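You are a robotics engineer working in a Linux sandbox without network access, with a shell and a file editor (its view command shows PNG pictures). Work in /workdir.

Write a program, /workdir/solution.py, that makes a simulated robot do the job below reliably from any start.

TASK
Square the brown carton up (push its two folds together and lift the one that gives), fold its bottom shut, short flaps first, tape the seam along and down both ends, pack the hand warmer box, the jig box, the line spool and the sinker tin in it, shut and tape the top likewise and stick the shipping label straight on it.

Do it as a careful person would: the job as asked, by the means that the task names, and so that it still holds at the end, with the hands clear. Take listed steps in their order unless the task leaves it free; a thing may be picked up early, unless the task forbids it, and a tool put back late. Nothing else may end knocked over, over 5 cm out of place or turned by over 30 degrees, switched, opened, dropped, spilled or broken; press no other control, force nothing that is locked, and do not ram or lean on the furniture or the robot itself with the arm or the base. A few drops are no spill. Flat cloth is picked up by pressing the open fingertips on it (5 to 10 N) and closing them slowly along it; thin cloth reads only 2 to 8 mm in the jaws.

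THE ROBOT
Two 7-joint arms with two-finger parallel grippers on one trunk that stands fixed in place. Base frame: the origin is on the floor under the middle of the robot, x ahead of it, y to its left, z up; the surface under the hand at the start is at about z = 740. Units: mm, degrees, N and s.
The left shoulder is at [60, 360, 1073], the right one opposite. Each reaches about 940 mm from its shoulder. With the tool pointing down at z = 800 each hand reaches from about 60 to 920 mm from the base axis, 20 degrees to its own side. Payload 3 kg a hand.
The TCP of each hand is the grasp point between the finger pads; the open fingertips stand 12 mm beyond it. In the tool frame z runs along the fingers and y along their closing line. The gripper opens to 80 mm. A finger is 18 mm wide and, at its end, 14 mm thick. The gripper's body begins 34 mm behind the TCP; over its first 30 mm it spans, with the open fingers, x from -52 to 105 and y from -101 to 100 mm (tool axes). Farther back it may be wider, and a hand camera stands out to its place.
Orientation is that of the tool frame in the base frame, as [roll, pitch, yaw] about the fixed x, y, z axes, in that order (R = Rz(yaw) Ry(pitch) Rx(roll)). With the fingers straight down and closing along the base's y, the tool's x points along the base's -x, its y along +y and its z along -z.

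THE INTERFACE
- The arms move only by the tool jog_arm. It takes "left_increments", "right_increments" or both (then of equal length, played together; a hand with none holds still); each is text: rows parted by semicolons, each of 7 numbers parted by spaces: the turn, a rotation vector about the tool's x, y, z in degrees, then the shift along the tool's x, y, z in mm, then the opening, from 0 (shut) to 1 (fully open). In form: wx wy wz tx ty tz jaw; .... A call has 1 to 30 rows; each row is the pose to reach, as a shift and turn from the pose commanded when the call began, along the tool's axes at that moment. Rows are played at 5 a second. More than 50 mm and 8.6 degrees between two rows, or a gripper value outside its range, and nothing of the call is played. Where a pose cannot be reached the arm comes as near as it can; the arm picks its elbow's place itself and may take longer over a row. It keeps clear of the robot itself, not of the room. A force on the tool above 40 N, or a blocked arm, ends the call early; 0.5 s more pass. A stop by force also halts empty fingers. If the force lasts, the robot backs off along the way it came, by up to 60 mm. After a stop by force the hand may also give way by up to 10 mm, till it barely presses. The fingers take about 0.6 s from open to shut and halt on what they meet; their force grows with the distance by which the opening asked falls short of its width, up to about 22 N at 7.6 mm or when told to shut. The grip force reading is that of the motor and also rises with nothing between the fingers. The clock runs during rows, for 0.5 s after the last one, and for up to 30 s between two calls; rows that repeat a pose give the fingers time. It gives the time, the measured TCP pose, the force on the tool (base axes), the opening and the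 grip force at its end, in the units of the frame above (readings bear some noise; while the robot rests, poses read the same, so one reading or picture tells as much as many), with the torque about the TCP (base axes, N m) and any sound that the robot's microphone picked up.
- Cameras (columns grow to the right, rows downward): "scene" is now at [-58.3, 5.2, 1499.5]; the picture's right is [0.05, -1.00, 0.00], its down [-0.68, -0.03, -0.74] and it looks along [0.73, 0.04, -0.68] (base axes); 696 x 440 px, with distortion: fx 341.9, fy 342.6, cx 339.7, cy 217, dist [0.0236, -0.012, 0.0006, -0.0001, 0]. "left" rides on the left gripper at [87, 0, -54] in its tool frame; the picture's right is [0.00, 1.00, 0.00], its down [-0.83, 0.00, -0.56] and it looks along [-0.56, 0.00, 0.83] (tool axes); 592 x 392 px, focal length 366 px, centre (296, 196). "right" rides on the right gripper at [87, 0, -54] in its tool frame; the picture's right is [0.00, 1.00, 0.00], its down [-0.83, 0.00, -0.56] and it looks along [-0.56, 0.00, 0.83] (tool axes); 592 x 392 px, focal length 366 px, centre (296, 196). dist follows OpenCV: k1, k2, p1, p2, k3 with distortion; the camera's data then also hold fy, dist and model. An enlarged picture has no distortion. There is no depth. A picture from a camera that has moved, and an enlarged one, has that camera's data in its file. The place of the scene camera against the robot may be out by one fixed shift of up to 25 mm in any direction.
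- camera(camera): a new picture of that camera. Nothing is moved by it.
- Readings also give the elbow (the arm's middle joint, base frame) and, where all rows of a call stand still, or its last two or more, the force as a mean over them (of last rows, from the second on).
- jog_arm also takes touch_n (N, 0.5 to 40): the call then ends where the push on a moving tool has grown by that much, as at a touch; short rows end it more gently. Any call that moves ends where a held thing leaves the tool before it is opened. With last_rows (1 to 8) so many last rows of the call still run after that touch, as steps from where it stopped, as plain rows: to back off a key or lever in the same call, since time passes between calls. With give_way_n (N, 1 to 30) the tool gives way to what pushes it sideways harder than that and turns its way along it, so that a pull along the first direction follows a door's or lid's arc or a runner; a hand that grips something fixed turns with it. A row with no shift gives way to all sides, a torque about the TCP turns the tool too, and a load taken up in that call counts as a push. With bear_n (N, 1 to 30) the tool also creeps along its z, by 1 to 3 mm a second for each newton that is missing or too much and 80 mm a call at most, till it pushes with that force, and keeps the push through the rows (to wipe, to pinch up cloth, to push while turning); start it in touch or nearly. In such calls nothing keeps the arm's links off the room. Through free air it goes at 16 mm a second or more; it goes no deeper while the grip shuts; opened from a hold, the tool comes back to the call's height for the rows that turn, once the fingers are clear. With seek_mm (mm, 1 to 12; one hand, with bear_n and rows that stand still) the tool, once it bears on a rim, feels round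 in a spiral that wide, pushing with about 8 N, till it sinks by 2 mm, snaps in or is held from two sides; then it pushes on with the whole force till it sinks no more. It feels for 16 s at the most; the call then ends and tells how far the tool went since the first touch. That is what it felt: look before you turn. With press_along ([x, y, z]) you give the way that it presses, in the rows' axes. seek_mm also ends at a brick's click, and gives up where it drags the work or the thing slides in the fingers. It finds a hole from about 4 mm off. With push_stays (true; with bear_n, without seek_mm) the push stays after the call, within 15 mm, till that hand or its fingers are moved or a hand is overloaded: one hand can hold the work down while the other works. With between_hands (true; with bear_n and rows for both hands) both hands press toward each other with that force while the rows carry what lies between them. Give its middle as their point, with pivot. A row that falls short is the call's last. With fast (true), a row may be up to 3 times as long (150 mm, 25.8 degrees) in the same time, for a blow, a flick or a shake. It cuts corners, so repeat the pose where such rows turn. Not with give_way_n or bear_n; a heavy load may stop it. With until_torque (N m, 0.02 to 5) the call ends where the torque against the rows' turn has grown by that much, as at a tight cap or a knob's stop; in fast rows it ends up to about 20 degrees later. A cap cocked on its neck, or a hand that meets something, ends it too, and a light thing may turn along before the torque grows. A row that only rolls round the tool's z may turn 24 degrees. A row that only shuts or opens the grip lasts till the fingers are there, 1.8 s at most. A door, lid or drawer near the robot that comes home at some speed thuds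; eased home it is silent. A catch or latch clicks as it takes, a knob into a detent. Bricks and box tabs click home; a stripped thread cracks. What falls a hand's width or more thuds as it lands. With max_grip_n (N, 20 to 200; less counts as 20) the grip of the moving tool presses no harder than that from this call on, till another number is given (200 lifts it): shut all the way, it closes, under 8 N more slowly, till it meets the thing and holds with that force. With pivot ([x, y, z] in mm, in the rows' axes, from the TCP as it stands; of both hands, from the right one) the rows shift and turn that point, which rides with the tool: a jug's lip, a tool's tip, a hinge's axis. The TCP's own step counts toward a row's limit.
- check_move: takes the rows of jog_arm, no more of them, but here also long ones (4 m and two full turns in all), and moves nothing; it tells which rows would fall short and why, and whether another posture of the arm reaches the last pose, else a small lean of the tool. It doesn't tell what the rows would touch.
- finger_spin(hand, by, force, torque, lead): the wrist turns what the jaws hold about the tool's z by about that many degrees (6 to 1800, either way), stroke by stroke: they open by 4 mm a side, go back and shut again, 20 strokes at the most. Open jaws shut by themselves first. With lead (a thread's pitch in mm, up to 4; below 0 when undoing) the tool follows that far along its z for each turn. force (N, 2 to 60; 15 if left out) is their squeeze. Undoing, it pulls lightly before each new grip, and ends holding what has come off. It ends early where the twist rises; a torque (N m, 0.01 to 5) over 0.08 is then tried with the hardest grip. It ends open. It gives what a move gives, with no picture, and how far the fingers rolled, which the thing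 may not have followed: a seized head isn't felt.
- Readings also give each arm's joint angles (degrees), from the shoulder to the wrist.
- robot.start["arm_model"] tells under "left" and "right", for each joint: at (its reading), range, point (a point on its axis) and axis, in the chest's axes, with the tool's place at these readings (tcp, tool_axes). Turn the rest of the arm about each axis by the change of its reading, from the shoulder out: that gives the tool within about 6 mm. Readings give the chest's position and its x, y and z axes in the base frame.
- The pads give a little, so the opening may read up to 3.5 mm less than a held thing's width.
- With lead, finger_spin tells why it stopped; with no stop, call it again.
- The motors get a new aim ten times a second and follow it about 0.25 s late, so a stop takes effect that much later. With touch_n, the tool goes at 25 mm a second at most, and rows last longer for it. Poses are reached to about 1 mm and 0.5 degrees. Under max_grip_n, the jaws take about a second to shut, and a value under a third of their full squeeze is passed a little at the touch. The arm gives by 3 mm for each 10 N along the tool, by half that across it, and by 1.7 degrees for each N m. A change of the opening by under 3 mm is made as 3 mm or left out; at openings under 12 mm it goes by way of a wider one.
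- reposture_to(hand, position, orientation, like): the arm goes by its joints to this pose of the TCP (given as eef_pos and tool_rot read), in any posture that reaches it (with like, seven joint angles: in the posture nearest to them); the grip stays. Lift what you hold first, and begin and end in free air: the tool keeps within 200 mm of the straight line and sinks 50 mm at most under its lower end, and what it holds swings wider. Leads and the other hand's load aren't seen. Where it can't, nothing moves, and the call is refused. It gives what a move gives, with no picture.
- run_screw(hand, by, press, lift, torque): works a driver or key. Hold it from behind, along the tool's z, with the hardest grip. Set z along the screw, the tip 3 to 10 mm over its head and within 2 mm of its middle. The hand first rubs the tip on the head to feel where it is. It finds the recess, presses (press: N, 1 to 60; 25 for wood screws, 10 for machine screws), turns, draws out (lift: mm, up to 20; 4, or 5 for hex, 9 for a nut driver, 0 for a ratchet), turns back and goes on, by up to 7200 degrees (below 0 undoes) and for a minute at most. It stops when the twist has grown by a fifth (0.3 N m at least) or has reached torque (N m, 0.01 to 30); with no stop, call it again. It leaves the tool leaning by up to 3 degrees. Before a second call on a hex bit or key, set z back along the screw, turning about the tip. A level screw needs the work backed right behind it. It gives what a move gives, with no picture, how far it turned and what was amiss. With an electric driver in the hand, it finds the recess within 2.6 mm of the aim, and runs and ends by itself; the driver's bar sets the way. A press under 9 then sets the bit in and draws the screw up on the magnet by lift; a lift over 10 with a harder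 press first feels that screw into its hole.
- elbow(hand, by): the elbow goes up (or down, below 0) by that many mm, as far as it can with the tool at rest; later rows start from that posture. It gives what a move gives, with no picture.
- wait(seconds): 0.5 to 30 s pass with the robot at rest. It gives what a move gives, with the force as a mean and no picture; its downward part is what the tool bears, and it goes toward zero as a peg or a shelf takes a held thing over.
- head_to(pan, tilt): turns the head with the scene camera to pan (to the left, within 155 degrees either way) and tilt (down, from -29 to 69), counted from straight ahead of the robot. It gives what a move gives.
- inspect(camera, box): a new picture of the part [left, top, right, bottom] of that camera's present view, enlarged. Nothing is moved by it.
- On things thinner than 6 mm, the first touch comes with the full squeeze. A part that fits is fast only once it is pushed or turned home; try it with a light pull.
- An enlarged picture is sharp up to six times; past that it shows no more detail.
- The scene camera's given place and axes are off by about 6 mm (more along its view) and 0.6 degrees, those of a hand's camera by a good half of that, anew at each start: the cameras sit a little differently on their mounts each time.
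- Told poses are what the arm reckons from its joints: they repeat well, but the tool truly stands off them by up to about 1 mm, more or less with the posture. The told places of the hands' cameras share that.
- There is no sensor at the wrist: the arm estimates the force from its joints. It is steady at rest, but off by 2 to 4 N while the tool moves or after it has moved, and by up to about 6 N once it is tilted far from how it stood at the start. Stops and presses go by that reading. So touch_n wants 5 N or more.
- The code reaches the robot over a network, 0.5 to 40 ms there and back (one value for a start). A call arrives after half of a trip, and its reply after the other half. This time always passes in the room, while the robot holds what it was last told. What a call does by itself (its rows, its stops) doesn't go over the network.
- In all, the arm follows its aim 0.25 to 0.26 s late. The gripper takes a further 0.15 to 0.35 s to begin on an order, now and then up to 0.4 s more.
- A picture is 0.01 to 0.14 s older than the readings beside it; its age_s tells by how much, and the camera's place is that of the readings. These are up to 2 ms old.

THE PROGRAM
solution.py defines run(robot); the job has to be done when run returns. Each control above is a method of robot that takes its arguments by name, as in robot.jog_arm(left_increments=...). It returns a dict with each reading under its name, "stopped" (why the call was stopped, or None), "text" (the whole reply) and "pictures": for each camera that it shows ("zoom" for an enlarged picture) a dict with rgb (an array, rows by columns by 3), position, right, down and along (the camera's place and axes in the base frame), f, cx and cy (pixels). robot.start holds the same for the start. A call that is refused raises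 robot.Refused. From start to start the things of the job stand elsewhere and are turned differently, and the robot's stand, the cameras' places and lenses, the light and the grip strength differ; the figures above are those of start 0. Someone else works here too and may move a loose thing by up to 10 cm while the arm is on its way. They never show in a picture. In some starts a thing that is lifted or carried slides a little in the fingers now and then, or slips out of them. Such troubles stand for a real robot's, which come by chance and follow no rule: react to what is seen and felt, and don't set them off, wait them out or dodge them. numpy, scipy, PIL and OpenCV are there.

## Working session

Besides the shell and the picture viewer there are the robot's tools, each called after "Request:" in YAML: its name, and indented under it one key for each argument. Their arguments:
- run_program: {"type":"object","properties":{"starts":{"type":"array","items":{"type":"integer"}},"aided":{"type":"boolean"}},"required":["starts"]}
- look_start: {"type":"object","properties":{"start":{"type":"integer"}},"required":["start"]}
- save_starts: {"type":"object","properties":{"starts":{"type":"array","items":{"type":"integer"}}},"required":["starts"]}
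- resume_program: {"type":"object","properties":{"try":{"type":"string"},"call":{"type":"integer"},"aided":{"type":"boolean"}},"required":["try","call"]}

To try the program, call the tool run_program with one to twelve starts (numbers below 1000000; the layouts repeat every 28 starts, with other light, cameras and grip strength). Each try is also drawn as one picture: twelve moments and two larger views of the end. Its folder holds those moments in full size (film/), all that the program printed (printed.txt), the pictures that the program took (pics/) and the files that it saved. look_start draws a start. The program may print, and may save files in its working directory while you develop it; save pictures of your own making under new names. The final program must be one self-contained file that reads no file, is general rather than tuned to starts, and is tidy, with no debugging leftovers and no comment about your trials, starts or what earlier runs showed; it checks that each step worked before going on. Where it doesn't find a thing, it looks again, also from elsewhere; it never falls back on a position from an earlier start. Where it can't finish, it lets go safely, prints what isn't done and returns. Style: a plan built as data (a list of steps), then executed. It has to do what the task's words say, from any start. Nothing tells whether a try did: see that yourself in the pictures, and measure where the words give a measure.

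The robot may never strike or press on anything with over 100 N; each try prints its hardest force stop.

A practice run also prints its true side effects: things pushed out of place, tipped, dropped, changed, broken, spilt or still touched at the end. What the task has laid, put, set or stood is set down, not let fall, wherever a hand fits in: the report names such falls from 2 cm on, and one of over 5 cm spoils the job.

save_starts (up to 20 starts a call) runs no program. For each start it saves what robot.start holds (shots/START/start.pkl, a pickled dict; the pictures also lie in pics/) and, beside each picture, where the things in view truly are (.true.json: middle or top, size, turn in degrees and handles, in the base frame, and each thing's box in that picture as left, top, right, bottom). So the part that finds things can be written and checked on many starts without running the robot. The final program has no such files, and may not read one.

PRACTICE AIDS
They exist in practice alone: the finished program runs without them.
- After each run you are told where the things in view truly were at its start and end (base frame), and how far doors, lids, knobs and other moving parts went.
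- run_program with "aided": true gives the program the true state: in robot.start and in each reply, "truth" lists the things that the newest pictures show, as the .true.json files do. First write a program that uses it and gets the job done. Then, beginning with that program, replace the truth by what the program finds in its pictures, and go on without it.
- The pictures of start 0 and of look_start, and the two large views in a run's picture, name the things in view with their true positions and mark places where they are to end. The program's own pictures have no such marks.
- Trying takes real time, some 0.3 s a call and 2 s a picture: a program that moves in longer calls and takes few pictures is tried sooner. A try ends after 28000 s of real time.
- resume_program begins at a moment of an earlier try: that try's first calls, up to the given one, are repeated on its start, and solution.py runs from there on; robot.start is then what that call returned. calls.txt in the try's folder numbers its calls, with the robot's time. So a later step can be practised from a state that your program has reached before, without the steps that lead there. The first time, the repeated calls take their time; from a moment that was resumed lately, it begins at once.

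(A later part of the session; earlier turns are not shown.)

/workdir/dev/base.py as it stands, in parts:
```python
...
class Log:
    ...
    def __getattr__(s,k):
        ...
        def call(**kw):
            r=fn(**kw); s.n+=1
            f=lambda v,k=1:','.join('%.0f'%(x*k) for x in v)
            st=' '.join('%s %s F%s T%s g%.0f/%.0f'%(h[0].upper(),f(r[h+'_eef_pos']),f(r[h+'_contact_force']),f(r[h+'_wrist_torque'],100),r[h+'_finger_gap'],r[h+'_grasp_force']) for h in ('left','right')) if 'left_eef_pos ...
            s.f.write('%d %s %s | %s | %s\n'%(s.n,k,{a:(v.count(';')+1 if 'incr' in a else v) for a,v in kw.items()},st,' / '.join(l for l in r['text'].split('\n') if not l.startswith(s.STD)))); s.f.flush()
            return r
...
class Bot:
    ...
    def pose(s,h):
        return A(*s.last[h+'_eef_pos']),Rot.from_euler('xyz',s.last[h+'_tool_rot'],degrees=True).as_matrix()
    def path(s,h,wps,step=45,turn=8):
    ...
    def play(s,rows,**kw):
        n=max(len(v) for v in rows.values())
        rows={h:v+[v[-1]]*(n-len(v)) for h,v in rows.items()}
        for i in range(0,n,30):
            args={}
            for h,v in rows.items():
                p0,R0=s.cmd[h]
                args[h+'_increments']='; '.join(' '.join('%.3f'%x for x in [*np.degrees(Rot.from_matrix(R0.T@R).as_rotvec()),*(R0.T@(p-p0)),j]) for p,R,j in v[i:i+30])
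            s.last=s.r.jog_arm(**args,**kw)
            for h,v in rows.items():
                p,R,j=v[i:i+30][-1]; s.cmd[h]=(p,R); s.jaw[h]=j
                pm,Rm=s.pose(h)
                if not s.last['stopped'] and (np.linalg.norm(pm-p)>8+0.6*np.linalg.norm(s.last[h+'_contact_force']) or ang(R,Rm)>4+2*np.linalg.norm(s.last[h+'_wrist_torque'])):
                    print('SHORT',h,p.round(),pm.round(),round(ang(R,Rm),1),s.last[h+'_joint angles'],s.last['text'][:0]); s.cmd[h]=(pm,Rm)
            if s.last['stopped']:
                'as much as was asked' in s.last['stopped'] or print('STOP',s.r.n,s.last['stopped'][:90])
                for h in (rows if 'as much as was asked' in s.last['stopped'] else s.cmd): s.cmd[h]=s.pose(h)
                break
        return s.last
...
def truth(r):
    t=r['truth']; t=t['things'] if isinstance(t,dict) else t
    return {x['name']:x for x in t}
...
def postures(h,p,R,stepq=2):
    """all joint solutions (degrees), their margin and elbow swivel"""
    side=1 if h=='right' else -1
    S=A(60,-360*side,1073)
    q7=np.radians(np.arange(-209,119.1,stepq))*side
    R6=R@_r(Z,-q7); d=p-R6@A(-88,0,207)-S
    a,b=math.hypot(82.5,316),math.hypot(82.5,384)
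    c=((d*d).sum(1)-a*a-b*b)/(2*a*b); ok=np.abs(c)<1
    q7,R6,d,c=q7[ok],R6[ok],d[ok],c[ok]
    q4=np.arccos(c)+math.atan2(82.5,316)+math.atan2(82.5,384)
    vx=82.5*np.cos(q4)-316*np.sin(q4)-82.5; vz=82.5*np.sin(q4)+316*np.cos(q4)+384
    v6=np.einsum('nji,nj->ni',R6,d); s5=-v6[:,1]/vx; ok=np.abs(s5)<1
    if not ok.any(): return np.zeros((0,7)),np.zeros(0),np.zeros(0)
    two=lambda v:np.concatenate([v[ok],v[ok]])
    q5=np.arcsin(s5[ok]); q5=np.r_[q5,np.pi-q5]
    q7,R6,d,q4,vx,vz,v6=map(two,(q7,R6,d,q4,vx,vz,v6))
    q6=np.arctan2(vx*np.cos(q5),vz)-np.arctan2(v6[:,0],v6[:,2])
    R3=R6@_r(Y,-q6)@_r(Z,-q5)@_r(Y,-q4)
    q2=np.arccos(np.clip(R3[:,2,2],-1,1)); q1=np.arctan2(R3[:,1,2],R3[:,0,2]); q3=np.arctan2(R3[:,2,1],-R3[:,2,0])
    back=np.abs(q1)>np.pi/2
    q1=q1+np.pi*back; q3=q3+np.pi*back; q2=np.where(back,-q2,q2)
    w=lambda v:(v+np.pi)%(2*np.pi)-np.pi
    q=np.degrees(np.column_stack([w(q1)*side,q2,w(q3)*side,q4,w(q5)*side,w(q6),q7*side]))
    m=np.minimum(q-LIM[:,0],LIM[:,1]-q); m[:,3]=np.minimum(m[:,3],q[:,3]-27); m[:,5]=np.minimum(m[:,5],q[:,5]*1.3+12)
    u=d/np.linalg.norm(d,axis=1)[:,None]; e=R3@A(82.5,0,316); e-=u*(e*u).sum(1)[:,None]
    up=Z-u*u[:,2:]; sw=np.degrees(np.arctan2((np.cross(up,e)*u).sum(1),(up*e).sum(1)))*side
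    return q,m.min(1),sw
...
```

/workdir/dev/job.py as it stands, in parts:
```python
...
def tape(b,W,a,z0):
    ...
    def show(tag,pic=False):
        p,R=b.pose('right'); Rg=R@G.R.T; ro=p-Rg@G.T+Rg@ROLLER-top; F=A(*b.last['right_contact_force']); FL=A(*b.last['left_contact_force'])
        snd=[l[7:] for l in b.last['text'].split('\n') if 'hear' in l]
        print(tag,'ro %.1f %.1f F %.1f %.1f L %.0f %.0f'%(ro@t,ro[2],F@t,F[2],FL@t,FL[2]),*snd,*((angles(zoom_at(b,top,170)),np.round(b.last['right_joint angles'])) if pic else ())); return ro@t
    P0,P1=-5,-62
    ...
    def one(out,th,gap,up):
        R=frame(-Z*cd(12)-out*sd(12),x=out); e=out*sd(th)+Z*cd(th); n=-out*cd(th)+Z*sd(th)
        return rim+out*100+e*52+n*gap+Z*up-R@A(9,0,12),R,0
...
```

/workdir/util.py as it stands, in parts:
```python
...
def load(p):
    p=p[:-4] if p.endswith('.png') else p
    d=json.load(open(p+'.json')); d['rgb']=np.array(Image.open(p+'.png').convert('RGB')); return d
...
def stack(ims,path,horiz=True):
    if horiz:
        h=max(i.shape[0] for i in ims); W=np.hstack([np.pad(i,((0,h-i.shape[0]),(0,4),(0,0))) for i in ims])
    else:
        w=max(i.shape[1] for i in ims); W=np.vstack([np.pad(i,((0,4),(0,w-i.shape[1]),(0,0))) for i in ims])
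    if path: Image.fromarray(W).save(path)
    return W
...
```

```bash
cd /workdir; mkdir -p src; cat > src/a_core.py <<'E'
"""Square up, tape, pack, shut and label a carton with a two-armed robot.

Units are mm, degrees and N, in the robot's base frame. The job is the list PLAN at the end.
"""
import itertools
import math
from typing import NamedTuple

import cv2
import numpy as np
from scipy.optimize import minimize
from scipy.spatial.transform import Rotation

# ---------------------------------------------------------------- geometry

X, Y, Z = np.eye(3)
HANDS = ("left", "right")
TABLE = 740.0


class Trouble(Exception):
    """A step did not go as it should."""


def vec(*values):
    return np.array(values, float)


def unit(v):
    return np.asarray(v, float) / np.linalg.norm(v)


def sind(angle):
    return math.sin(math.radians(angle))


def cosd(angle):
    return math.cos(math.radians(angle))


def wrap(angle, period=360.0):
    return (angle + period / 2) % period - period / 2


def heading(angle):
    return vec(cosd(angle), sind(angle), 0)


def bearing(v):
    return math.degrees(math.atan2(v[1], v[0]))


def rot(axis, angle):
    return Rotation.from_rotvec(unit(axis) * math.radians(angle)).as_matrix()


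def rots(axis, radians):
    return Rotation.from_rotvec(np.outer(radians, axis)).as_matrix()


def angle_between(first, second):
    return math.degrees(Rotation.from_matrix(first.T @ second).magnitude())


def frame(z, x=None, y=None):
    """Axes with the given z and with x (or y) as near as can be to the given one."""
    z = unit(z)
    x = unit(np.cross(y, z) if x is None else x - z * (x @ z))
    return np.column_stack([x, np.cross(z, x), z])


DOWN = frame(-Z, y=Y)


class Pose(NamedTuple):
    """A tool pose; a jaw of None keeps the opening."""
    p: np.ndarray
    R: np.ndarray
    jaw: float = None

    def moved(self, shift):
        return self._replace(p=self.p + shift)

    def raised(self, height):
        return self.moved(Z * height)

    def backed(self, distance):
        return self.moved(-self.R[:, 2] * distance)

    def opened(self, jaw):
        return self._replace(jaw=jaw)


class Box(NamedTuple):
    centre: np.ndarray
    R: np.ndarray
    half: np.ndarray

    def distance(self, points):
        beyond = np.abs((points - self.centre) @ self.R) - self.half
        return np.linalg.norm(np.maximum(beyond, 0), axis=-1)

    def corners(self):
        signs = np.array(list(itertools.product((-1, 1), repeat=3)))
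        return self.centre + (signs * self.half) @ self.R.T


def standing_box(xy, yaw, length, width, height):
    return Box(vec(xy[0], xy[1], TABLE + height / 2), rot(Z, yaw), vec(length, width, height) / 2)


def between(start, end, step, turn):
    """Poses from start (left out) to end, at most step and turn apart."""
    spin = Rotation.from_matrix(start.R.T @ end.R).as_rotvec()
    count = max(1, math.ceil(np.linalg.norm(end.p - start.p) / step),
                math.ceil(math.degrees(np.linalg.norm(spin)) / turn))
    jaw = start.jaw if end.jaw is None else end.jaw
    return [Pose(start.p + (end.p - start.p) * k,
                 start.R @ Rotation.from_rotvec(spin * k).as_matrix(), jaw)
            for k in np.arange(1, count + 1) / count]


# ---------------------------------------------------------------- the arms as a model

LIMITS = np.array([[-164, 164], [-99, 99], [-164, 164], [6, 174],
                   [-164, 164], [-33, 179], [-209, 119]], float)


def rod(start, end, radius):
    """A row of balls (x, y, z, radius)."""
    count = int(math.dist(start, end) / radius) + 2
    return np.column_stack([np.linspace(start, end, count), np.full(count, radius)])


LINK_BALLS = [
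    rod((0, 0, 120), (0, 0, 316), 65),
    np.vstack([rod((0, -50, 0), (0, 50, 0), 62), rod((-82.5, 0, 60), (-82.5, 0, 270), 56)]),
    np.vstack([rod((0, 0, -110), (0, 0, 0), 62), rod((0, -40, 0), (0, 40, 0), 52)]),
    np.vstack([rod((0, 0, 0), (-88, 0, 0), 52), rod((-88, 0, -35), (-88, 0, 55), 48)])]
LINK_COUNT = sum(map(len, LINK_BALLS))


def hand_balls(jaw):
    side = 40 * jaw + 7
    return np.vstack([
        rod((0, -80, -55), (0, 80, -55), 23), rod((0, -75, -85), (0, 75, -85), 26),
        rod((30, 0, -70), (88, 0, -64), 19), rod((-36, 0, -58), (-36, 0, -70), 18),
        rod((0, side, -30), (0, side, 3), 10), rod((0, -side, -30), (0, -side, 3), 10)])


def placed(balls, p, R):
    return np.column_stack([p + balls[:, :3] @ R.T, balls[:, 3]])


class Arm:
    """Kinematics of one arm; joint angles come in rows of seven."""

    def __init__(self, hand):
        self.side = 1 if hand == "right" else -1
        self.signs = vec(self.side, 1, self.side, 1, self.side, 1, self.side)
        self.shoulder = vec(60, -360 * self.side, 1073)

    def chain(self, joints):
        """Frames of the upper arm, the forearm, the two wrist links and the tool."""
        q = np.radians(np.atleast_2d(joints)) * self.signs
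        shoulder = np.tile(self.shoulder, (len(q), 1))
        upper = rots(Z, q[:, 0]) @ rots(Y, q[:, 1]) @ rots(Z, q[:, 2])
        elbow = shoulder + upper @ vec(82.5, 0, 316)
        fore = upper @ rots(Y, q[:, 3])
        wrist = elbow + fore @ vec(-82.5, 0, 384)
        rolled = fore @ rots(Z, q[:, 4])
        bent = rolled @ rots(Y, q[:, 5])
        return [(shoulder, upper), (elbow, fore), (wrist, rolled), (wrist, bent),
                (wrist + bent @ vec(-88, 0, 207), bent @ rots(Z, q[:, 6]))]

    def tool(self, joints):
        p, R = self.chain(joints)[-1]
        return Pose(p[0], R[0])

    def balls(self, joints, tool_balls):
        """Centres (postures x balls x 3) and radii of balls that cover the arm."""
        parts = LINK_BALLS + [tool_balls]
        centres = [p[:, None] + part[:, :3] @ R.transpose(0, 2, 1)
                   for (p, R), part in zip(self.chain(joints), parts)]
        return np.concatenate(centres, 1), np.concatenate([part[:, 3] for part in parts])

    def ease(self, joints):
        """Degrees left to a joint limit, a stretched arm, a straight wrist or a low elbow."""
        q = np.atleast_2d(joints)
        (shoulder, _), (elbow, _), (wrist, _) = self.chain(q)[:3]
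        along = wrist - shoulder
        along /= np.linalg.norm(along, axis=1)[:, None]
        out, up = elbow - shoulder, Z - along * along[:, 2:]
        swivel = np.degrees(np.arctan2((np.cross(up, out) * along).sum(1), (up * out).sum(1)))
        swivel *= self.side
        return np.min([np.minimum(q - LIMITS[:, 0], LIMITS[:, 1] - q).min(1), q[:, 3] - 30,
                       q[:, 5] * 1.3 + 2, (95 - swivel) * 0.6, (swivel + 65) * 0.6], axis=0)

    def postures(self, pose, step=3):
        """All the joint angles that reach a pose, in steps of the last joint."""
        q7 = np.radians(np.arange(*LIMITS[6], step)) * self.side
        bent = pose.R @ rots(Z, -q7)
        reach = pose.p - bent @ vec(-88, 0, 207) - self.shoulder
        a, b = math.hypot(82.5, 316), math.hypot(82.5, 384)
        with np.errstate(invalid="ignore"):
            q4 = np.arccos(((reach ** 2).sum(1) - a * a - b * b) / (2 * a * b))
            q4 += math.atan2(82.5, 316) + math.atan2(82.5, 384)
            across = 82.5 * np.cos(q4) - 316 * np.sin(q4) - 82.5
            ahead = 82.5 * np.sin(q4) + 316 * np.cos(q4) + 384
            seen = np.einsum("nji,nj->ni", bent, reach)
            q5 = np.arcsin(-seen[:, 1] / across)
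        keep = np.tile(np.flatnonzero(np.isfinite(q5)), 2)
        if not len(keep):
            return np.zeros((0, 7))
        q5 = np.where(np.arange(len(keep)) < len(keep) / 2, q5[keep], np.pi - q5[keep])
        q4, q7, seen = q4[keep], q7[keep], seen[keep]
        q6 = np.arctan2(across[keep] * np.cos(q5), ahead[keep]) - np.arctan2(seen[:, 0], seen[:, 2])
        upper = bent[keep] @ rots(Y, -q6) @ rots(Z, -q5) @ rots(Y, -q4)
        q1 = np.arctan2(upper[:, 1, 2], upper[:, 0, 2])
        q2 = np.arccos(np.clip(upper[:, 2, 2], -1, 1))
        q3 = np.arctan2(upper[:, 2, 1], -upper[:, 2, 0])
        back = np.abs(q1) > np.pi / 2
        q = np.degrees([q1 + np.pi * back, np.where(back, -q2, q2), q3 + np.pi * back, q4, q5, q6])
        q = np.column_stack([wrap(q.T), np.degrees(q7)]) * self.signs
        return q[self.ease(q) > 0]

    def follow(self, joints, poses):
        """Tracks (postures x poses x 7) of least joint motion through poses, and their misses."""
        q = np.array(np.atleast_2d(joints), float)
        tracks, miss = [q], np.zeros(len(q))
        for start, end in zip(poses, poses[1:]):
            for pose in between(start, end, 20, 5) + [end]:
                (shoulder, upper), (elbow, fore), (wrist, rolled), (_, bent), (p, R) = self.chain(q)
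                turn = np.radians(q[:, 0]) * self.side
                axes = np.stack([np.tile(Z, (len(q), 1)),
                                 np.column_stack([-np.sin(turn), np.cos(turn), 0 * turn]),
                                 upper[:, :, 2], fore[:, :, 1], fore[:, :, 2], rolled[:, :, 1],
                                 bent[:, :, 2]], 1) * self.signs[:, None]
                levers = p[:, None] - np.stack([shoulder] * 3 + [elbow, wrist, wrist, p], 1)
                jac = np.concatenate([np.cross(axes, levers) / 300, axes], 2)
                spin = Rotation.from_matrix(pose.R @ R.transpose(0, 2, 1)).as_rotvec()
                error = np.concatenate([(pose.p - p) / 300, spin], 1)
                normal = jac.transpose(0, 2, 1) @ jac + 1e-3 * np.eye(6)
                q = q + np.degrees(jac @ np.linalg.solve(normal, error[..., None]))[..., 0]
            miss = np.maximum(miss, np.abs(error).max(1) * 300)
            tracks.append(q)
        return np.stack(tracks, 1), miss


ARMS = {hand: Arm(hand) for hand in HANDS}
ROOM = [Box(vec(-90, 0, 1000), np.eye(3), vec(130, 150, 620)),
        Box(vec(1400, 0, 1200), np.eye(3), vec(270, 2000, 800)),
        Box(vec(900, 1030, 500), np.eye(3), vec(500, 500, 450)),
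        Box(vec(900, -1500, 500), np.eye(3), vec(500, 500, 450))]


def other(hand):
    return HANDS[hand == "left"]


def clearances(centres, radii, boxes):
    """Gaps (... x obstacles) from sets of balls to the table and to each box."""
    gaps = [centres[..., 2] - TABLE] + [box.distance(centres) for box in boxes]
    return np.stack([(gap - radii).min(-1) for gap in gaps], -1)


def ball_gap(first, first_radii, second, second_radii):
    squares = ((first ** 2).sum(-1)[..., None] + (second ** 2).sum(-1)[..., None, :]
               - 2 * first @ np.swapaxes(second, -1, -2))
    return (np.sqrt(np.maximum(squares, 0)) - first_radii[:, None] - second_radii).min((-1, -2))


def joint_line(start, end, step=3.0):
    return np.linspace(start, end, int(np.abs(end - start).max() / step) + 2)


def search_path(start, goal, free, rng):
    """A list of postures joined by free lines in joint space, or None."""
    trees = [([start], [None]), ([goal], [None])]

    def grow(tree, target, reach):
        nodes, parents = tree
        near = int(np.linalg.norm(np.array(nodes) - target, axis=1).argmin())
        way = target - nodes[near]
        node = nodes[near] + way * min(1, reach / max(np.abs(way).max(), 1e-9))
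        if not free(nodes[near], node):
            return False
        nodes.append(node)
        parents.append(near)
        return True

    def branch(tree):
        index, way = len(tree[0]) - 1, []
        while index is not None:
            way.append(tree[0][index])
            index = tree[1][index]
        return way

    for attempt in range(1500):
        grown, joined = trees[attempt % 2], trees[1 - attempt % 2]
        target = start + (goal - start) * rng.random() + rng.normal(0, 15 + attempt / 25, 7)
        target = np.clip(target, LIMITS[:, 0] + 8, LIMITS[:, 1] - 8)
        if grow(grown, target, 40) and grow(joined, grown[0][-1], 400):
            way = branch(trees[0])[::-1] + branch(trees[1])[1:]
            break
    else:
        return None
    short = [start]
    while len(way) > 1:
        way = way[next(k for k in range(len(way) - 1, 0, -1) if k == 1 or free(way[0], way[k])):]
        short.append(way[0])
    return short


# ---------------------------------------------------------------- moving the robot

class Mover:
    """Plays poses on the robot, and plans postures and free paths among known obstacles."""

    def __init__(self, robot):
        self.robot = robot
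        self.last = robot.start
        self.heard = []
        self.obstacles = {}
        self.load = dict.fromkeys(HANDS)
        self.aim = {hand: self.measured(hand).opened(min(1.0, self.gap(hand) / 80)) for hand in HANDS}
        self.rng = np.random.default_rng(0)

    def measured(self, hand):
        R = Rotation.from_euler("xyz", self.last[hand + "_tool_rot"], degrees=True).as_matrix()
        return Pose(vec(*self.last[hand + "_eef_pos"]), R)

    def joints(self, hand):
        return vec(*self.last[hand + "_joint angles"])

    def force(self, hand):
        return vec(*self.last[hand + "_contact_force"])

    def gap(self, hand):
        return self.last[hand + "_finger_gap"]

    def note(self, reply):
        self.last = reply
        self.heard += [line for line in reply["text"].split("\n") if line.startswith("heard")]

    def settle(self, hands):
        for hand in hands:
            self.aim[hand] = self.measured(hand).opened(self.aim[hand].jaw)

    def wait(self, seconds):
        self.note(self.robot.wait(seconds=seconds))

    def move(self, step=45, turn=8, touch=None, **ways):
        """Moves hands through their poses, in step with each other; True if a touch ended it."""
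        rows = {hand: [] for hand in ways}
        reached = {hand: self.aim[hand] for hand in ways}
        for poses in zip(*ways.values()):
            legs = {hand: between(reached[hand], pose, step, turn) for hand, pose in zip(ways, poses)}
            count = max(map(len, legs.values()))
            for hand, leg in legs.items():
                rows[hand] += leg + leg[-1:] * (count - len(leg))
                reached[hand] = leg[-1]
        for first in range(0, len(rows[next(iter(ways))]), 30):
            if self.play({hand: way[first:first + 30] for hand, way in rows.items()}, touch):
                return True
        return False

    def play(self, rows, touch):
        request = {} if touch is None else {"touch_n": touch}
        for hand, way in rows.items():
            p, R, _ = self.aim[hand]
            numbers = [[*Rotation.from_matrix(R.T @ row.R).as_rotvec(degrees=True),
                        *R.T @ (row.p - p), row.jaw] for row in way]
            request[hand + "_increments"] = "; ".join(
                " ".join("%.3f" % number for number in row) for row in numbers)
        self.note(self.robot.jog_arm(**request))
        for hand, way in rows.items():
            self.aim[hand] = way[-1]
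        stopped = self.last["stopped"]
        if stopped and "as much as was asked" in stopped:
            self.settle(rows)
            return True
        if stopped:
            self.settle(HANDS if "limit" in stopped else rows)
            raise Trouble(stopped.split("(the")[0])
        for hand in rows:
            slack = 8 + 0.6 * np.linalg.norm(self.force(hand))
            measured = self.measured(hand)
            if (np.linalg.norm(measured.p - self.aim[hand].p) > slack
                    or angle_between(measured.R, self.aim[hand].R) > 6):
                self.settle([hand])
                raise Trouble("the %s hand fell short of its pose" % hand)
        return False

    def shift(self, hand, by, **options):
        return self.move(**{hand: [self.aim[hand].moved(by)]}, **options)

    def grip(self, **jaws):
        """Sets openings and gives the fingers their time."""
        if any(self.aim[hand].jaw != jaw for hand, jaw in jaws.items()):
            self.move(**{hand: [self.aim[hand].opened(jaw)] * 4 for hand, jaw in jaws.items()})

    def boxes(self, ignore=()):
        return ROOM + [box for name, boxes in self.obstacles.items() if name not in ignore
                       for box in boxes]

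    def tool_balls(self, hand, jaw=None):
        balls = hand_balls(self.aim[hand].jaw if jaw is None else jaw)
        return balls if self.load[hand] is None else np.vstack([balls, self.load[hand]])

    def body(self, hand, joints=None):
        joints = self.joints(hand) if joints is None else joints
        return ARMS[hand].balls(joints, self.tool_balls(hand))

    def tracks(self, hand, poses, keep=8):
        """The best few joint tracks through poses, as (worth, margin, track)."""
        arm = ARMS[hand]
        starts = arm.postures(poses[0])
        if not len(starts):
            return []
        tracks, miss = arm.follow(starts, poses)
        flat = tracks.reshape(-1, 7)
        centres, radii = arm.balls(flat, hand_balls(0))
        room = clearances(centres[:, :LINK_COUNT], radii[:LINK_COUNT], self.boxes()).min(-1)
        margin = np.minimum(arm.ease(flat), room - 5).reshape(len(starts), -1).min(1)
        margin -= np.maximum(miss - 3, 0) * 5
        worth = (np.minimum(margin, 22) + 0.15 * margin
                 - 0.025 * np.abs(starts - self.joints(hand)).max(1))
        return [(worth[k], margin[k], tracks[k]) for k in np.argsort(-worth)[:keep]]

    def choose(self, **ways):
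        """Margin and first postures for hands that are to pass through their poses together."""
        options = {hand: self.tracks(hand, poses, 14) for hand, poses in ways.items()}
        bodies = {hand: [self.body(hand, track) for _, _, track in found]
                  for hand, found in options.items()}
        best = (-math.inf, -math.inf, None)
        for picks in itertools.product(*(range(len(found)) for found in options.values())):
            chosen = {hand: options[hand][k] for hand, k in zip(ways, picks)}
            worth = sum(option[0] for option in chosen.values())
            margin = min(option[1] for option in chosen.values())
            if len(ways) == 2:
                (first, first_radii), (second, second_radii) = (
                    bodies[hand][k] for hand, k in zip(ways, picks))
                apart = ball_gap(first[:, :LINK_COUNT], first_radii[:LINK_COUNT],
                                 second[:, :LINK_COUNT], second_radii[:LINK_COUNT]).min() - 45
                worth, margin = worth + min(apart, 25), min(margin, apart)
            if worth > best[0]:
                best = (worth, margin, {hand: option[2][0] for hand, option in chosen.items()})
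        return best[1:]

    def path(self, hand, goal):
        """A short free path to a posture, or None."""
        start, boxes = self.joints(hand), self.boxes()
        others, other_radii = self.body(other(hand))

        def gaps(joints):
            centres, radii = self.body(hand, joints)
            apart = ball_gap(centres, radii, others[0], other_radii) - 30
            ahead = centres[:, LINK_COUNT:, 0].min(1) - 150
            return np.column_stack([clearances(centres, radii, boxes), apart, ahead])

        ends = gaps([start, goal])
        need = np.minimum(ends, 45) - 3

        def free(first, second):
            line = joint_line(first, second)
            away = np.stack([np.abs(line - end).max(1) for end in (start, goal)])
            allowed = np.minimum(need[:, None] + 0.7 * np.maximum(away - 6, 0)[..., None], 42)
            return bool((gaps(line) >= allowed.min(0)).all())

        def length(way):
            joints = np.vstack([joint_line(a, b) for a, b in zip(way, way[1:])])
            tool = ARMS[hand].chain(joints)[-1][0]
            return 10 * len(joints) + np.linalg.norm(np.diff(tool, axis=0), axis=1).sum()

        if ends[1, -2] < -12:
            return None
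        if free(start, goal):
            return [start, goal]
        ways = [search_path(start, goal, free, self.rng) for _ in range(4)]
        return min((way for way in ways if way), key=length, default=None)

    def travel(self, hand, goal):
        """Takes an arm to a posture through free air; False if there is no way."""
        for _ in range(3):
            way = self.path(hand, goal)
            if way is None:
                return False
            try:
                for first, second in zip(way, way[1:]):
                    for joints in joint_line(first, second, 50)[1:]:
                        self.reposture(hand, joints)
                return True
            except self.robot.Refused:
                continue
        return False

    def reposture(self, hand, joints):
        pose = ARMS[hand].tool(joints)
        self.note(self.robot.reposture_to(
            hand=hand, position=pose.p.tolist(), like=joints.tolist(),
            orientation=Rotation.from_matrix(pose.R).as_euler("xyz", degrees=True).tolist()))
        self.aim[hand] = pose.opened(self.aim[hand].jaw)
        if self.last["stopped"]:
            self.settle([hand])
            raise Trouble(self.last["stopped"].split("(the")[0])

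    def park(self, *hands):
        """Takes arms out to their own sides, clear of the work and of the head's view."""
        for hand in hands + hands[:-1]:
            pose = Pose(vec(430, -560 * ARMS[hand].side, 1130), DOWN)
            if np.linalg.norm(self.aim[hand].p - pose.p) > 5:
                self.travel(hand, self.choose(**{hand: [pose]})[1][hand])

    def begin(self, **ways):
        """Brings hands to their first poses, in postures from which the others can be reached."""
        margin, postures = self.choose(**ways)
        if margin < -8:
            raise Trouble("the poses are out of reach")
        self.grip(**{hand: poses[0].jaw for hand, poses in ways.items() if poses[0].jaw is not None})
        for hand, goal in postures.items():
            if not self.travel(hand, goal):
                self.park(other(hand))
                if not self.travel(hand, goal):
                    raise Trouble("there is no free way for the %s hand" % hand)
        for hand, poses in ways.items():
            if np.linalg.norm(self.aim[hand].p - poses[0].p) > 1:
                if not self.travel(hand, postures[hand]):
                    raise Trouble("there is no free way for the %s hand" % hand)

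    def perform(self, step=45, turn=8, **ways):
        self.begin(**ways)
        self.move(step, turn, **{hand: poses[1:] for hand, poses in ways.items()})
E
cat > src/z_aid.py <<'E'


# ---- development only
class Log:
    STD=('time','left_','right_','left joints','right joints','chest','head pan','stops so far')
    def __init__(s,robot):
        s._r=robot; s.start=robot.start; s.Refused=robot.Refused; s.f=open('log.txt','w'); s.n=0; s.truth={}; s.see(robot.start)
    def see(s,r):
        if 'truth' in r:
            t=r['truth']; t=t['things'] if isinstance(t,dict) else t
            s.truth.update({x['name']:x for x in t}); s.now={x['name']:x for x in t}
    def say(s,*a): s.f.write('# '+' '.join(str(x) for x in a)+'\n'); s.f.flush()
    def __getattr__(s,k):
        fn=getattr(s._r,k)
        def call(**kw):
            try: r=fn(**kw)
            except s.Refused as e:
                s.say('REFUSED',k,str(e)[:200]); raise
            s.n+=k not in('camera','inspect'); s.see(r)
            f=lambda v,k=1:','.join('%.0f'%(x*k) for x in v)
            st=' '.join('%s %s F%s g%.0f'%(h[0].upper(),f(r[h+'_eef_pos']),f(r[h+'_contact_force']),r[h+'_finger_gap']) for h in ('left','right')) if 'left_eef_pos' in r else ''
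            ex=''
            if k=='reposture_to': ex='%s q%s d%.0f'%(kw['hand'][0],f(kw['like']),np.abs(vec(*r[kw['hand']+'_joint angles'])-kw['like']).max())
            elif k=='jog_arm': ex=' '.join('%s%d q%s'%(h[0],kw[h+'_increments'].count(';')+1,f(r[h+'_joint angles'])) for h in HANDS if h+'_increments' in kw)
            else: ex=str(kw)
            s.f.write('%d t%.0f %s %s | %s | %s\n'%(s.n,r.get('time',0),k[:3],ex,st,' / '.join(l for l in r['text'].split('\n') if not l.startswith(s.STD))[:260])); s.f.flush()
            return r
        return call
def st(m,tag=''):
    r=m.last; f=lambda v,k=1:','.join('%.0f'%(x*k) for x in v)
    print(tag,'#%d'%m.robot.n,*['%s %s F%s g%.1f'%(h[0].upper(),f(r[h+'_eef_pos']),f(r[h+'_contact_force']),r[h+'_finger_gap']) for h in HANDS],*[h[7:] for h in m.heard]); m.heard.clear()
def angles(T):
    out=[]
    for k,v in T.items():
        if 'now' in v and abs(v['now'])>1.5 and 'wall' not in k: out.append('%s=%.0f'%(''.join(w[0] for w in k.split()[2:]),v['now']))
    if 'brown carton inside' in T: out.append('in=%d,%d,%d/%d'%(*T['brown carton inside'].get('top'),T['brown carton inside'].get('yaw')))
    return ' '.join(sorted(out))
def dproj(pic,P):
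    d=np.asarray(P,float)-vec(*pic['position']); z=d@vec(*pic['along'])
    return pic['cx']+pic['f']*(d@vec(*pic['right']))/z,pic['cy']+pic['f']*(d@vec(*pic['down']))/z
def peek(m,P,half=200):
    if not hasattr(m,'pic0'): m.pic0=m.robot.camera(camera='scene')['pictures']['scene']
    pic=m.pic0; u,v=dproj(pic,P); w=half*pic['f']/np.linalg.norm(P-vec(*pic['position'])); h=w*.64
    m.robot.inspect(camera='scene',box=[int(u-w),int(v-h),int(u+w),int(v+h)]); return m.robot.now
E
cat > /tmp/t.py <<'E'
import sys,pickle,time; sys.path.insert(0,'/workdir/src')
from a_core import *
class R: start=pickle.load(open('/workdir/shots/6/start.pkl','rb')); Refused=KeyError
m=Mover(R)
for h in HANDS:
    print(ARMS[h].tool(m.joints(h)).p-m.measured(h).p, ARMS[h].ease(m.joints(h)))
    q=ARMS[h].postures(m.measured(h)); print(len(q),np.abs(q-m.joints(h)).max(1).min())
    t=time.time(); r=m.choose(**{h:[Pose(vec(430,-560*ARMS[h].side,1130),DOWN)]}); print(r,time.time()-t)
    t=time.time(); print(np.round(m.path(h,r[1][h])),time.time()-t)
E
python /tmp/t.py
```

```text
[-0.14432881 -0.31975933 -0.3444379 ] [39.00091191]
29 61.81288685646341
(np.float64(39.116036820947954), {'left': array([ -4.42014158, -26.37074265, -20.89912511, 134.88396318,
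        -9.69317237,  70.23100695, -20.        ])}) 0.0054624080657958984
[[  3.  -1.  -0. 121.   0.  60.   3.]
 [ -4. -26. -21. 135. -10.  70. -20.]] 0.002137899398803711
[ 0.19315919 -0.28658155  0.50827294] [38.3819913]
30 9.365949941307491
(np.float64(39.272438912401185), {'right': array([  3.21838689, -27.89525342, -27.37020082, 134.72756109,
       -13.15498713,  70.92645705, -17.        ])}) 0.005040645599365234
[[ 10. -10.   6. 129.   1.  60.  14.]
 [  3. -28. -27. 135. -13.  71. -17.]] 0.002362966537475586
```

```bash
cd /workdir; cat > src/x1.py <<'E'
def label_pose(edge,ahead,tilt,cam,jaw):
    z=ahead*cosd(tilt)-Z*sind(tilt); R=frame(z,x=np.cross(Z,ahead)*cam)
    return Pose(edge+ahead*16-z*12,R,jaw)
def lab(m,tag,P):
    T=peek(m,P,110); t=T.get('shipping label'); st(m,tag); t and print('   ',t['centre'],t['yaw'],t['tilt'],t['foot_top_z'],t['size'])
def run(robot):
    m=Mover(Log(robot)); W=vec(640.5,-118.5,919); a=115; u=heading(a)
    m.obstacles={'feeder':[standing_box((876,85),-100,120,118,75)],'carton':[standing_box(W,a,207,157,179)],'gun':[standing_box((749,-461),6,307,125,58)],
      'items':[standing_box(c,0,85,85,34) for c in ((706,171),(605,282),(577,178),(710,272))]}
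    m.park('left','right')
    ah=heading(-10); edge=vec(851,89.5,815)-ah*57
    opts=[]
    for cam in (1,-1):
        g=label_pose(edge,ah,48,cam,0.4); put=label_pose(W+u*57+Z*14,-u,48,cam,0)
        way=[g.backed(90),g,g.moved(-ah*100+Z*200),put.raised(100),put]
        opts.append((m.choose(left=way)[0],cam,way))
    print([o[:2] for o in opts]); _,cam,way=max(opts,key=lambda o:o[0]); g=way[1]; put=way[-1]
    m.begin(left=way); m.move(left=[g.backed(20)],step=25); m.move(left=[g],step=5); lab(m,'at',edge)
    m.grip(left=0); lab(m,'shut',edge); g=g.opened(0)
    m.move(left=[g.moved(-ah*20+Z*10)],step=4); lab(m,'pull',edge)
    m.move(left=[g.moved(-ah*40+Z*50)],step=5); lab(m,'pull',edge+Z*20)
    m.move(left=[g.moved(-ah*60+Z*150)],step=10); lab(m,'pull',edge+Z*100)
    m.robot.camera(camera='left')
    m.move(left=[put.raised(130)],step=25); lab(m,'over',W+Z*60)
    m.move(left=[put.raised(80)],step=10); lab(m,'80',W+Z*40)
E
cat src/a_core.py src/z_aid.py src/x1.py > solution.py
```

```text
(no output)
```

Request:
resume_program:
  try: "041_start6"
  call: 143
  aided: true

```text
start 6: the program ran to its end; ended at 298 s after 24 calls; force stops 0; side effects: parcel label is still touched; picture: runs/045_start6/film.png
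truly, at the start (base frame, mm): hand warmer box middle [706.0, 147.0, 757.0], turned -56.0 degrees; brown carton inside top [655.0, -125.0, 818.0], turned -90.0 degrees; jig box middle [605.0, 282.0, 753.0], turned 141.0 degrees; line spool middle [577.0, 178.0, 752.0], turned -171.0 degrees; sinker tin middle [710.0, 272.0, 754.0], turned -8.0 degrees; shipping label middle [851.0, 89.0, 815.0], turned -100.0 degrees; brown carton back bottom flap middle [611.0, -275.0, 751.0], turned to 0.0 degrees (shut 90.0, open 0.0); brown carton front bottom flap middle [611.0, -125.0, 742.0], turned to 0.0 degrees (shut 90.0, open 0.0); brown carton left bottom flap middle [615.0, -100.0, 748.0], turned to 0.0 degrees (shut 90.0, open 0.0); brown carton back wall middle [700.0, -275.0, 751.0], turned to 178.0 degrees (shut 90.0, open 0.0); brown carton left wall middle [700.0, -100.0, 748.0], turned to 2.0 degrees (shut 90.0, open 0.0); brown carton back top flap middle [789.0, -275.0, 751.0], turned to 0.0 degrees (shut 90.0, open 0.0); brown carton left top flap middle [785.0, -100.0, 748.0], turned to 0.0 degrees (shut 90.0, open 0.0); brown carton front top flap middle [789.0, -125.0, 742.0], turned to 0.0 degrees (shut 90.0, open 0.0); blue tape gun middle [749.0, -461.0, 769.0], turned 6.0 degrees
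truly, at the end (base frame, mm): brown carton middle [571.0, -151.0, 866.0], turned -65.0 degrees; hand warmer box middle [706.0, 171.0, 757.0], turned -57.0 degrees; brown carton inside top [640.0, -118.0, 911.0], turned -65.0 degrees; jig box middle [605.0, 282.0, 753.0], turned 141.0 degrees; line spool middle [577.0, 178.0, 752.0], turned -171.0 degrees; sinker tin middle [710.0, 272.0, 754.0], turned -8.0 degrees; shipping label middle [636.0, -107.0, 971.0], turned -155.0 degrees; brown carton left bottom flap middle [613.0, -63.0, 913.0], turned to 90.0 degrees (shut 90.0, open 0.0); brown carton front bottom flap middle [605.0, -135.0, 917.0], turned to 90.3 degrees (shut 90.0, open 0.0); brown carton back bottom flap middle [676.0, -105.0, 917.0], turned to 90.3 degrees (shut 90.0, open 0.0); brown carton right bottom flap middle [669.0, -177.0, 913.0], turned to 90.1 degrees (shut 90.0, open 0.0); brown carton left wall middle [597.0, -28.0, 866.0], turned to 88.7 degrees (shut 90.0, open 0.0); brown carton back wall middle [711.0, -88.0, 866.0], turned to 91.3 degrees (shut 90.0, open 0.0); brown carton right wall middle [685.0, -212.0, 866.0], turned to 88.7 degrees (shut 90.0, open 0.0); brown carton left top flap middle [597.0, -28.0, 782.0], turned to 1.0 degrees (shut 90.0, open 0.0); brown carton front top flap middle [571.0, -151.0, 778.0], turned to 0.6 degrees (shut 90.0, open 0.0)
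truly, parts that move: brown carton back bottom flap turns from 90 (shut) to 0 (open) degrees: 0 at the start, 0 to 90.3 on the way, 90.3 at the end; brown carton front bottom flap turns from 90 (shut) to 0 (open) degrees: 0 at the start, 0 to 90.3 on the way, 90.3 at the end; brown carton left bottom flap turns from 90 (shut) to 0 (open) degrees: 0 at the start, 0 to 90 on the way, 90 at the end; brown carton back wall turns from 90 (shut) to 0 (open) degrees: 178 at the start, 91.3 to 178 on the way, 91.3 at the end; brown carton left wall turns from 90 (shut) to 0 (open) degrees: 2 at the start, 2 to 88.7 on the way, 88.7 at the end; brown carton back top flap turns from 90 (shut) to 0 (open) degrees: 0 at the start, 0 to 1.1 on the way, 1.1 at the end; brown carton left top flap turns from 90 (shut) to 0 (open) degrees: 0 at the start, 0 to 1 on the way, 1 at the end; brown carton front top flap turns from 90 (shut) to 0 (open) degrees: 0 at the start, 0 to 0.6 on the way, 0.6 at the end
[(np.float64(23.564614031483412), 1), (np.float64(0.025101026809274174), -1)]
at #9 L 803,98,824 F1,-0,-1 g31.8 R 430,-560,1130 F0,1,-0 g47.9
    [851.0, 90.0, 815.0] -101.0 0 [814.0, 816.0] [76.0, 114.0, 0.0]
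shut #10 L 807,97,838 F7,0,21 g0.7 R 430,-560,1130 F-0,2,-1 g47.9
    [844.0, 91.0, 842.0] -101.0 47 [815.0, 870.0] [76.0, 114.0, 0.0]
pull #11 L 784,101,841 F1,0,11 g0.0 R 430,-560,1130 F-0,2,-1 g47.9
    [802.0, 100.0, 848.0] -100.0 109 [812.0, 884.0] [76.0, 114.0, 0.0]
pull #12 L 763,105,874 F-0,1,-1 g0.3 R 430,-560,1130 F-0,1,-1 g47.9
    [813.0, 98.0, 843.0] -100.0 29 [815.0, 870.0] [76.0, 114.0, 0.0]
pull #13 L 744,109,974 F1,2,-0 g0.3 R 430,-560,1130 F0,2,-0 g47.9
    [779.0, 104.0, 924.0] -100.0 57 [877.0, 970.0] [76.0, 114.0, 0.0]
over #14 L 619,-74,1072 F-1,2,-0 g0.3 R 430,-560,1131 F-0,2,0 g47.9
    [637.0, -106.0, 1023.0] -155.0 56 [976.0, 1069.0] [76.0, 114.0, 0.0]
80 #15 L 619,-74,1021 F-1,1,-0 g0.3 R 430,-560,1130 F0,2,0 g47.9
    [636.0, -107.0, 971.0] -155.0 57 [925.0, 1018.0] [76.0, 114.0, 0.0]
```

```bash
cd /workdir; cat mont.py; ls runs/045_start6/pics/*.png; python mont.py /tmp/m.png 3 0.62 runs/045_start6/pics/*zoom.png runs/045_start6/pics/*left.png; cut -c1-150 runs/045_start6/log.txt | head -14
```

```text
import sys,glob,os
from PIL import Image,ImageDraw
# usage: mont.py out cols scale files...
out,cols,sc=sys.argv[1],int(sys.argv[2]),float(sys.argv[3]); fs=sys.argv[4:]
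ims=[Image.open(f).convert('RGB') for f in fs]
ims=[i.resize((int(i.width*sc),int(i.height*sc)),Image.LANCZOS) for i in ims]
w=max(i.width for i in ims); h=max(i.height for i in ims)
W=Image.new('RGB',(w*cols,h*((len(ims)+cols-1)//cols)))
for k,(i,f) in enumerate(zip(ims,fs)):
    d=ImageDraw.Draw(i); d.rectangle([0,0,130,12],fill='black'); d.text((1,0),os.path.basename(f),fill='yellow')
    W.paste(i,(k%cols*w,k//cols*h))
W.save(out)
runs/045_start6/pics/177_right.png
runs/045_start6/pics/188_scene.png
runs/045_start6/pics/189_zoom.png
runs/045_start6/pics/191_zoom.png
runs/045_start6/pics/193_zoom.png
runs/045_start6/pics/195_zoom.png
runs/045_start6/pics/197_zoom.png
runs/045_start6/pics/198_left.png
runs/045_start6/pics/200_zoom.png
runs/045_start6/pics/202_zoom.png
1 t269 rep l q32,-2,-15,110,-33,72,-48 d3 | L 622,286,1168 F-2,-0,0 g48 R 720,-291,1001 F-0,2,1 g48 | 
2 t271 rep l q3,-28,-27,135,-13,71,-17 d0 | L 429,560,1130 F-1,1,-0 g48 R 720,-291,1002 F1,-0,-0 g48 | 
3 t273 rep r q-16,2,3,111,9,71,-75 d1 | L 430,560,1130 F-2,2,-0 g48 R 601,-463,1096 F-0,2,1 g48 | 
4 t275 rep r q-30,-24,2,135,1,69,-29 d1 | L 430,560,1130 F-1,2,-1 g48 R 430,-560,1130 F0,1,-1 g48 | 
5 t276 jog l4 q3,-28,-27,135,-13,71,-17 | L 430,560,1130 F-1,2,-1 g32 R 430,-560,1130 F1,1,-1 g48 | 
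6 t279 rep l q-8,9,8,118,-58,47,-11 d1 | L 682,447,1040 F0,1,-1 g32 R 430,-560,1130 F0,2,0 g48 | 
7 t281 rep l q-20,47,42,101,-103,23,-5 d2 | L 743,109,891 F1,2,-0 g32 R 430,-560,1130 F0,2,-1 g48 | 
8 t283 jog l3 q-15,59,40,87,-104,24,-10 | L 790,101,840 F2,2,-2 g32 R 430,-560,1130 F0,1,0 g48 | 
9 t284 jog l4 q-14,63,40,83,-103,24,-12 | L 803,98,824 F1,-0,-1 g32 R 430,-560,1130 F0,1,-0 g48 | 
9 t0 cam {'camera': 'scene'} |  | taken
9 t0 ins {'camera': 'scene', 'box': [289, 170, 352, 211]} |  | 10.79 times; it has an f, cx and cy of its own
10 t286 jog l4 q-14,62,40,83,-106,23,-10 | L 807,97,838 F7,0,21 g1 R 430,-560,1130 F-0,2,-1 g48 | 
10 t0 ins {'camera': 'scene', 'box': [289, 170, 352, 211]} |  | 10.79 times; it has an f, cx and cy of its own
11 t288 jog l6 q-16,59,41,89,-107,24,-7 | L 784,101,841 F1,0,11 g0 R 430,-560,1130 F-0,2,-1 g48 | 
```

View /tmp/m.png

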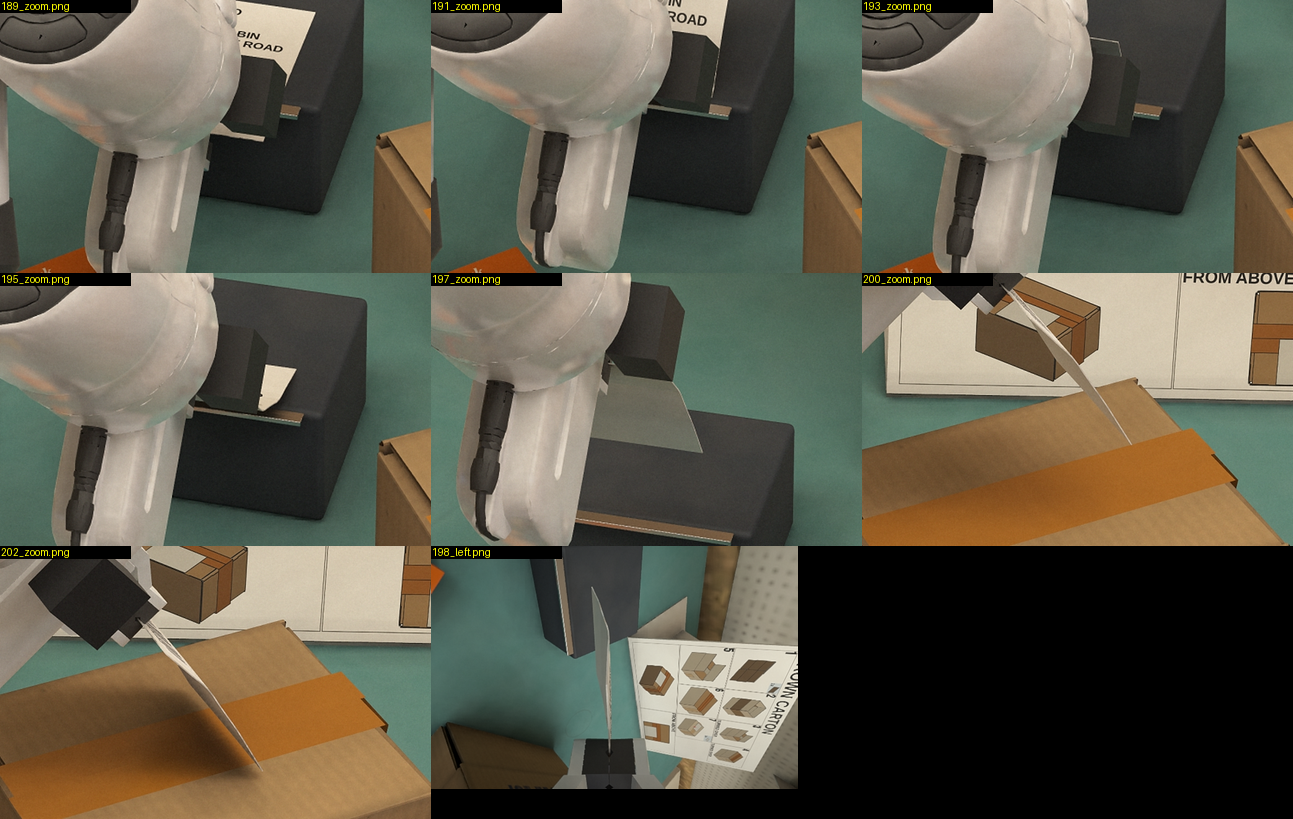

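```bash
cd /workdir; cat > src/x1.py <<'E'
def label_pose(tip,ahead,tilt,cam,jaw):
    z=ahead*cosd(tilt)-Z*sind(tilt); R=frame(z,x=np.cross(Z,ahead)*cam)
    return Pose(tip-z*12,R,jaw)
def lab(m,tag,P):
    T=peek(m,P,110); t=T.get('shipping label'); st(m,tag); t and print('   ',t['centre'],t['yaw'],t['tilt'],t['foot_top_z'])
def run(robot):
    m=Mover(Log(robot)); W=vec(640.5,-118.5,919); a=115; u=heading(a)
    m.obstacles={'feeder':[standing_box((876,85),-100,120,118,75)],'carton':[standing_box(W,a,207,157,179)],'gun':[standing_box((749,-461),6,307,125,58)],
      'items':[standing_box(c,0,85,85,34) for c in ((706,171),(605,282),(577,178),(710,272))]}
    m.park('left','right')
    ah=heading(-10.5); edge=vec(851,89.5,815)-ah*57; cam=1
    g=label_pose(edge+ah*15+Z*4,ah,44,cam,0.35)
    def lay(el,tilt): return label_pose(W-u*57+(u*cosd(el)+Z*sind(el))*98,-u,tilt,cam,0)
    m.begin(left=[g.backed(90),g,g.moved(-ah*100+Z*200),lay(45,38).raised(60),lay(9,38)]); m.move(left=[g.backed(20)],step=25); m.move(left=[g],step=5)
    m.move(left=[g.raised(d).opened(j) for d,j in ((5,.35),(10,.3),(14,.2),(18,.1),(22,0),(25,0),(26,0),(26,0))]); lab(m,'shut',edge); g=g.opened(0)
    m.move(left=[g.moved(ah*10+Z*60)],step=5); lab(m,'pull',edge+Z*20)
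    m.move(left=[g.moved(-ah*20+Z*200)],step=10)
    m.move(left=[lay(47,38).raised(60)],step=25); m.move(left=[lay(47,38).raised(6)],step=10); lab(m,'over',W+Z*30)
    m.move(left=[lay(47,38).raised(-2)],step=2); lab(m,'touch',W+Z*30)
    m.move(left=[lay(e,38) for e in np.linspace(44,9,12)]); lab(m,'laid',W)
    R=frame(-Z*cosd(20)+u*sind(20),x=-u)
    def press(s,h,jaw=0.45): return Pose(W+u*s+Z*h-R@vec(9,0,12),R,jaw)
    m.begin(right=[press(-30,80),press(-30,0),press(50,0)]); m.move(right=[press(-30,10)],step=20); m.move(right=[press(-30,-3)],step=3); lab(m,'held',W)
    m.grip(left=0.3); lab(m,'open',W)
    m.shift('left',u*40,step=4); lab(m,'out',W); m.shift('left',u*100+Z*120)
    m.move(right=[press(-30,15),press(-50,15),press(-50,-3),press(52,-3)],step=6); lab(m,'wiped',W); m.shift('right',Z*100); m.park('right'); lab(m,'end',W)
E
cat src/a_core.py src/z_aid.py src/x1.py > solution.py
```

```text
(no output)
```

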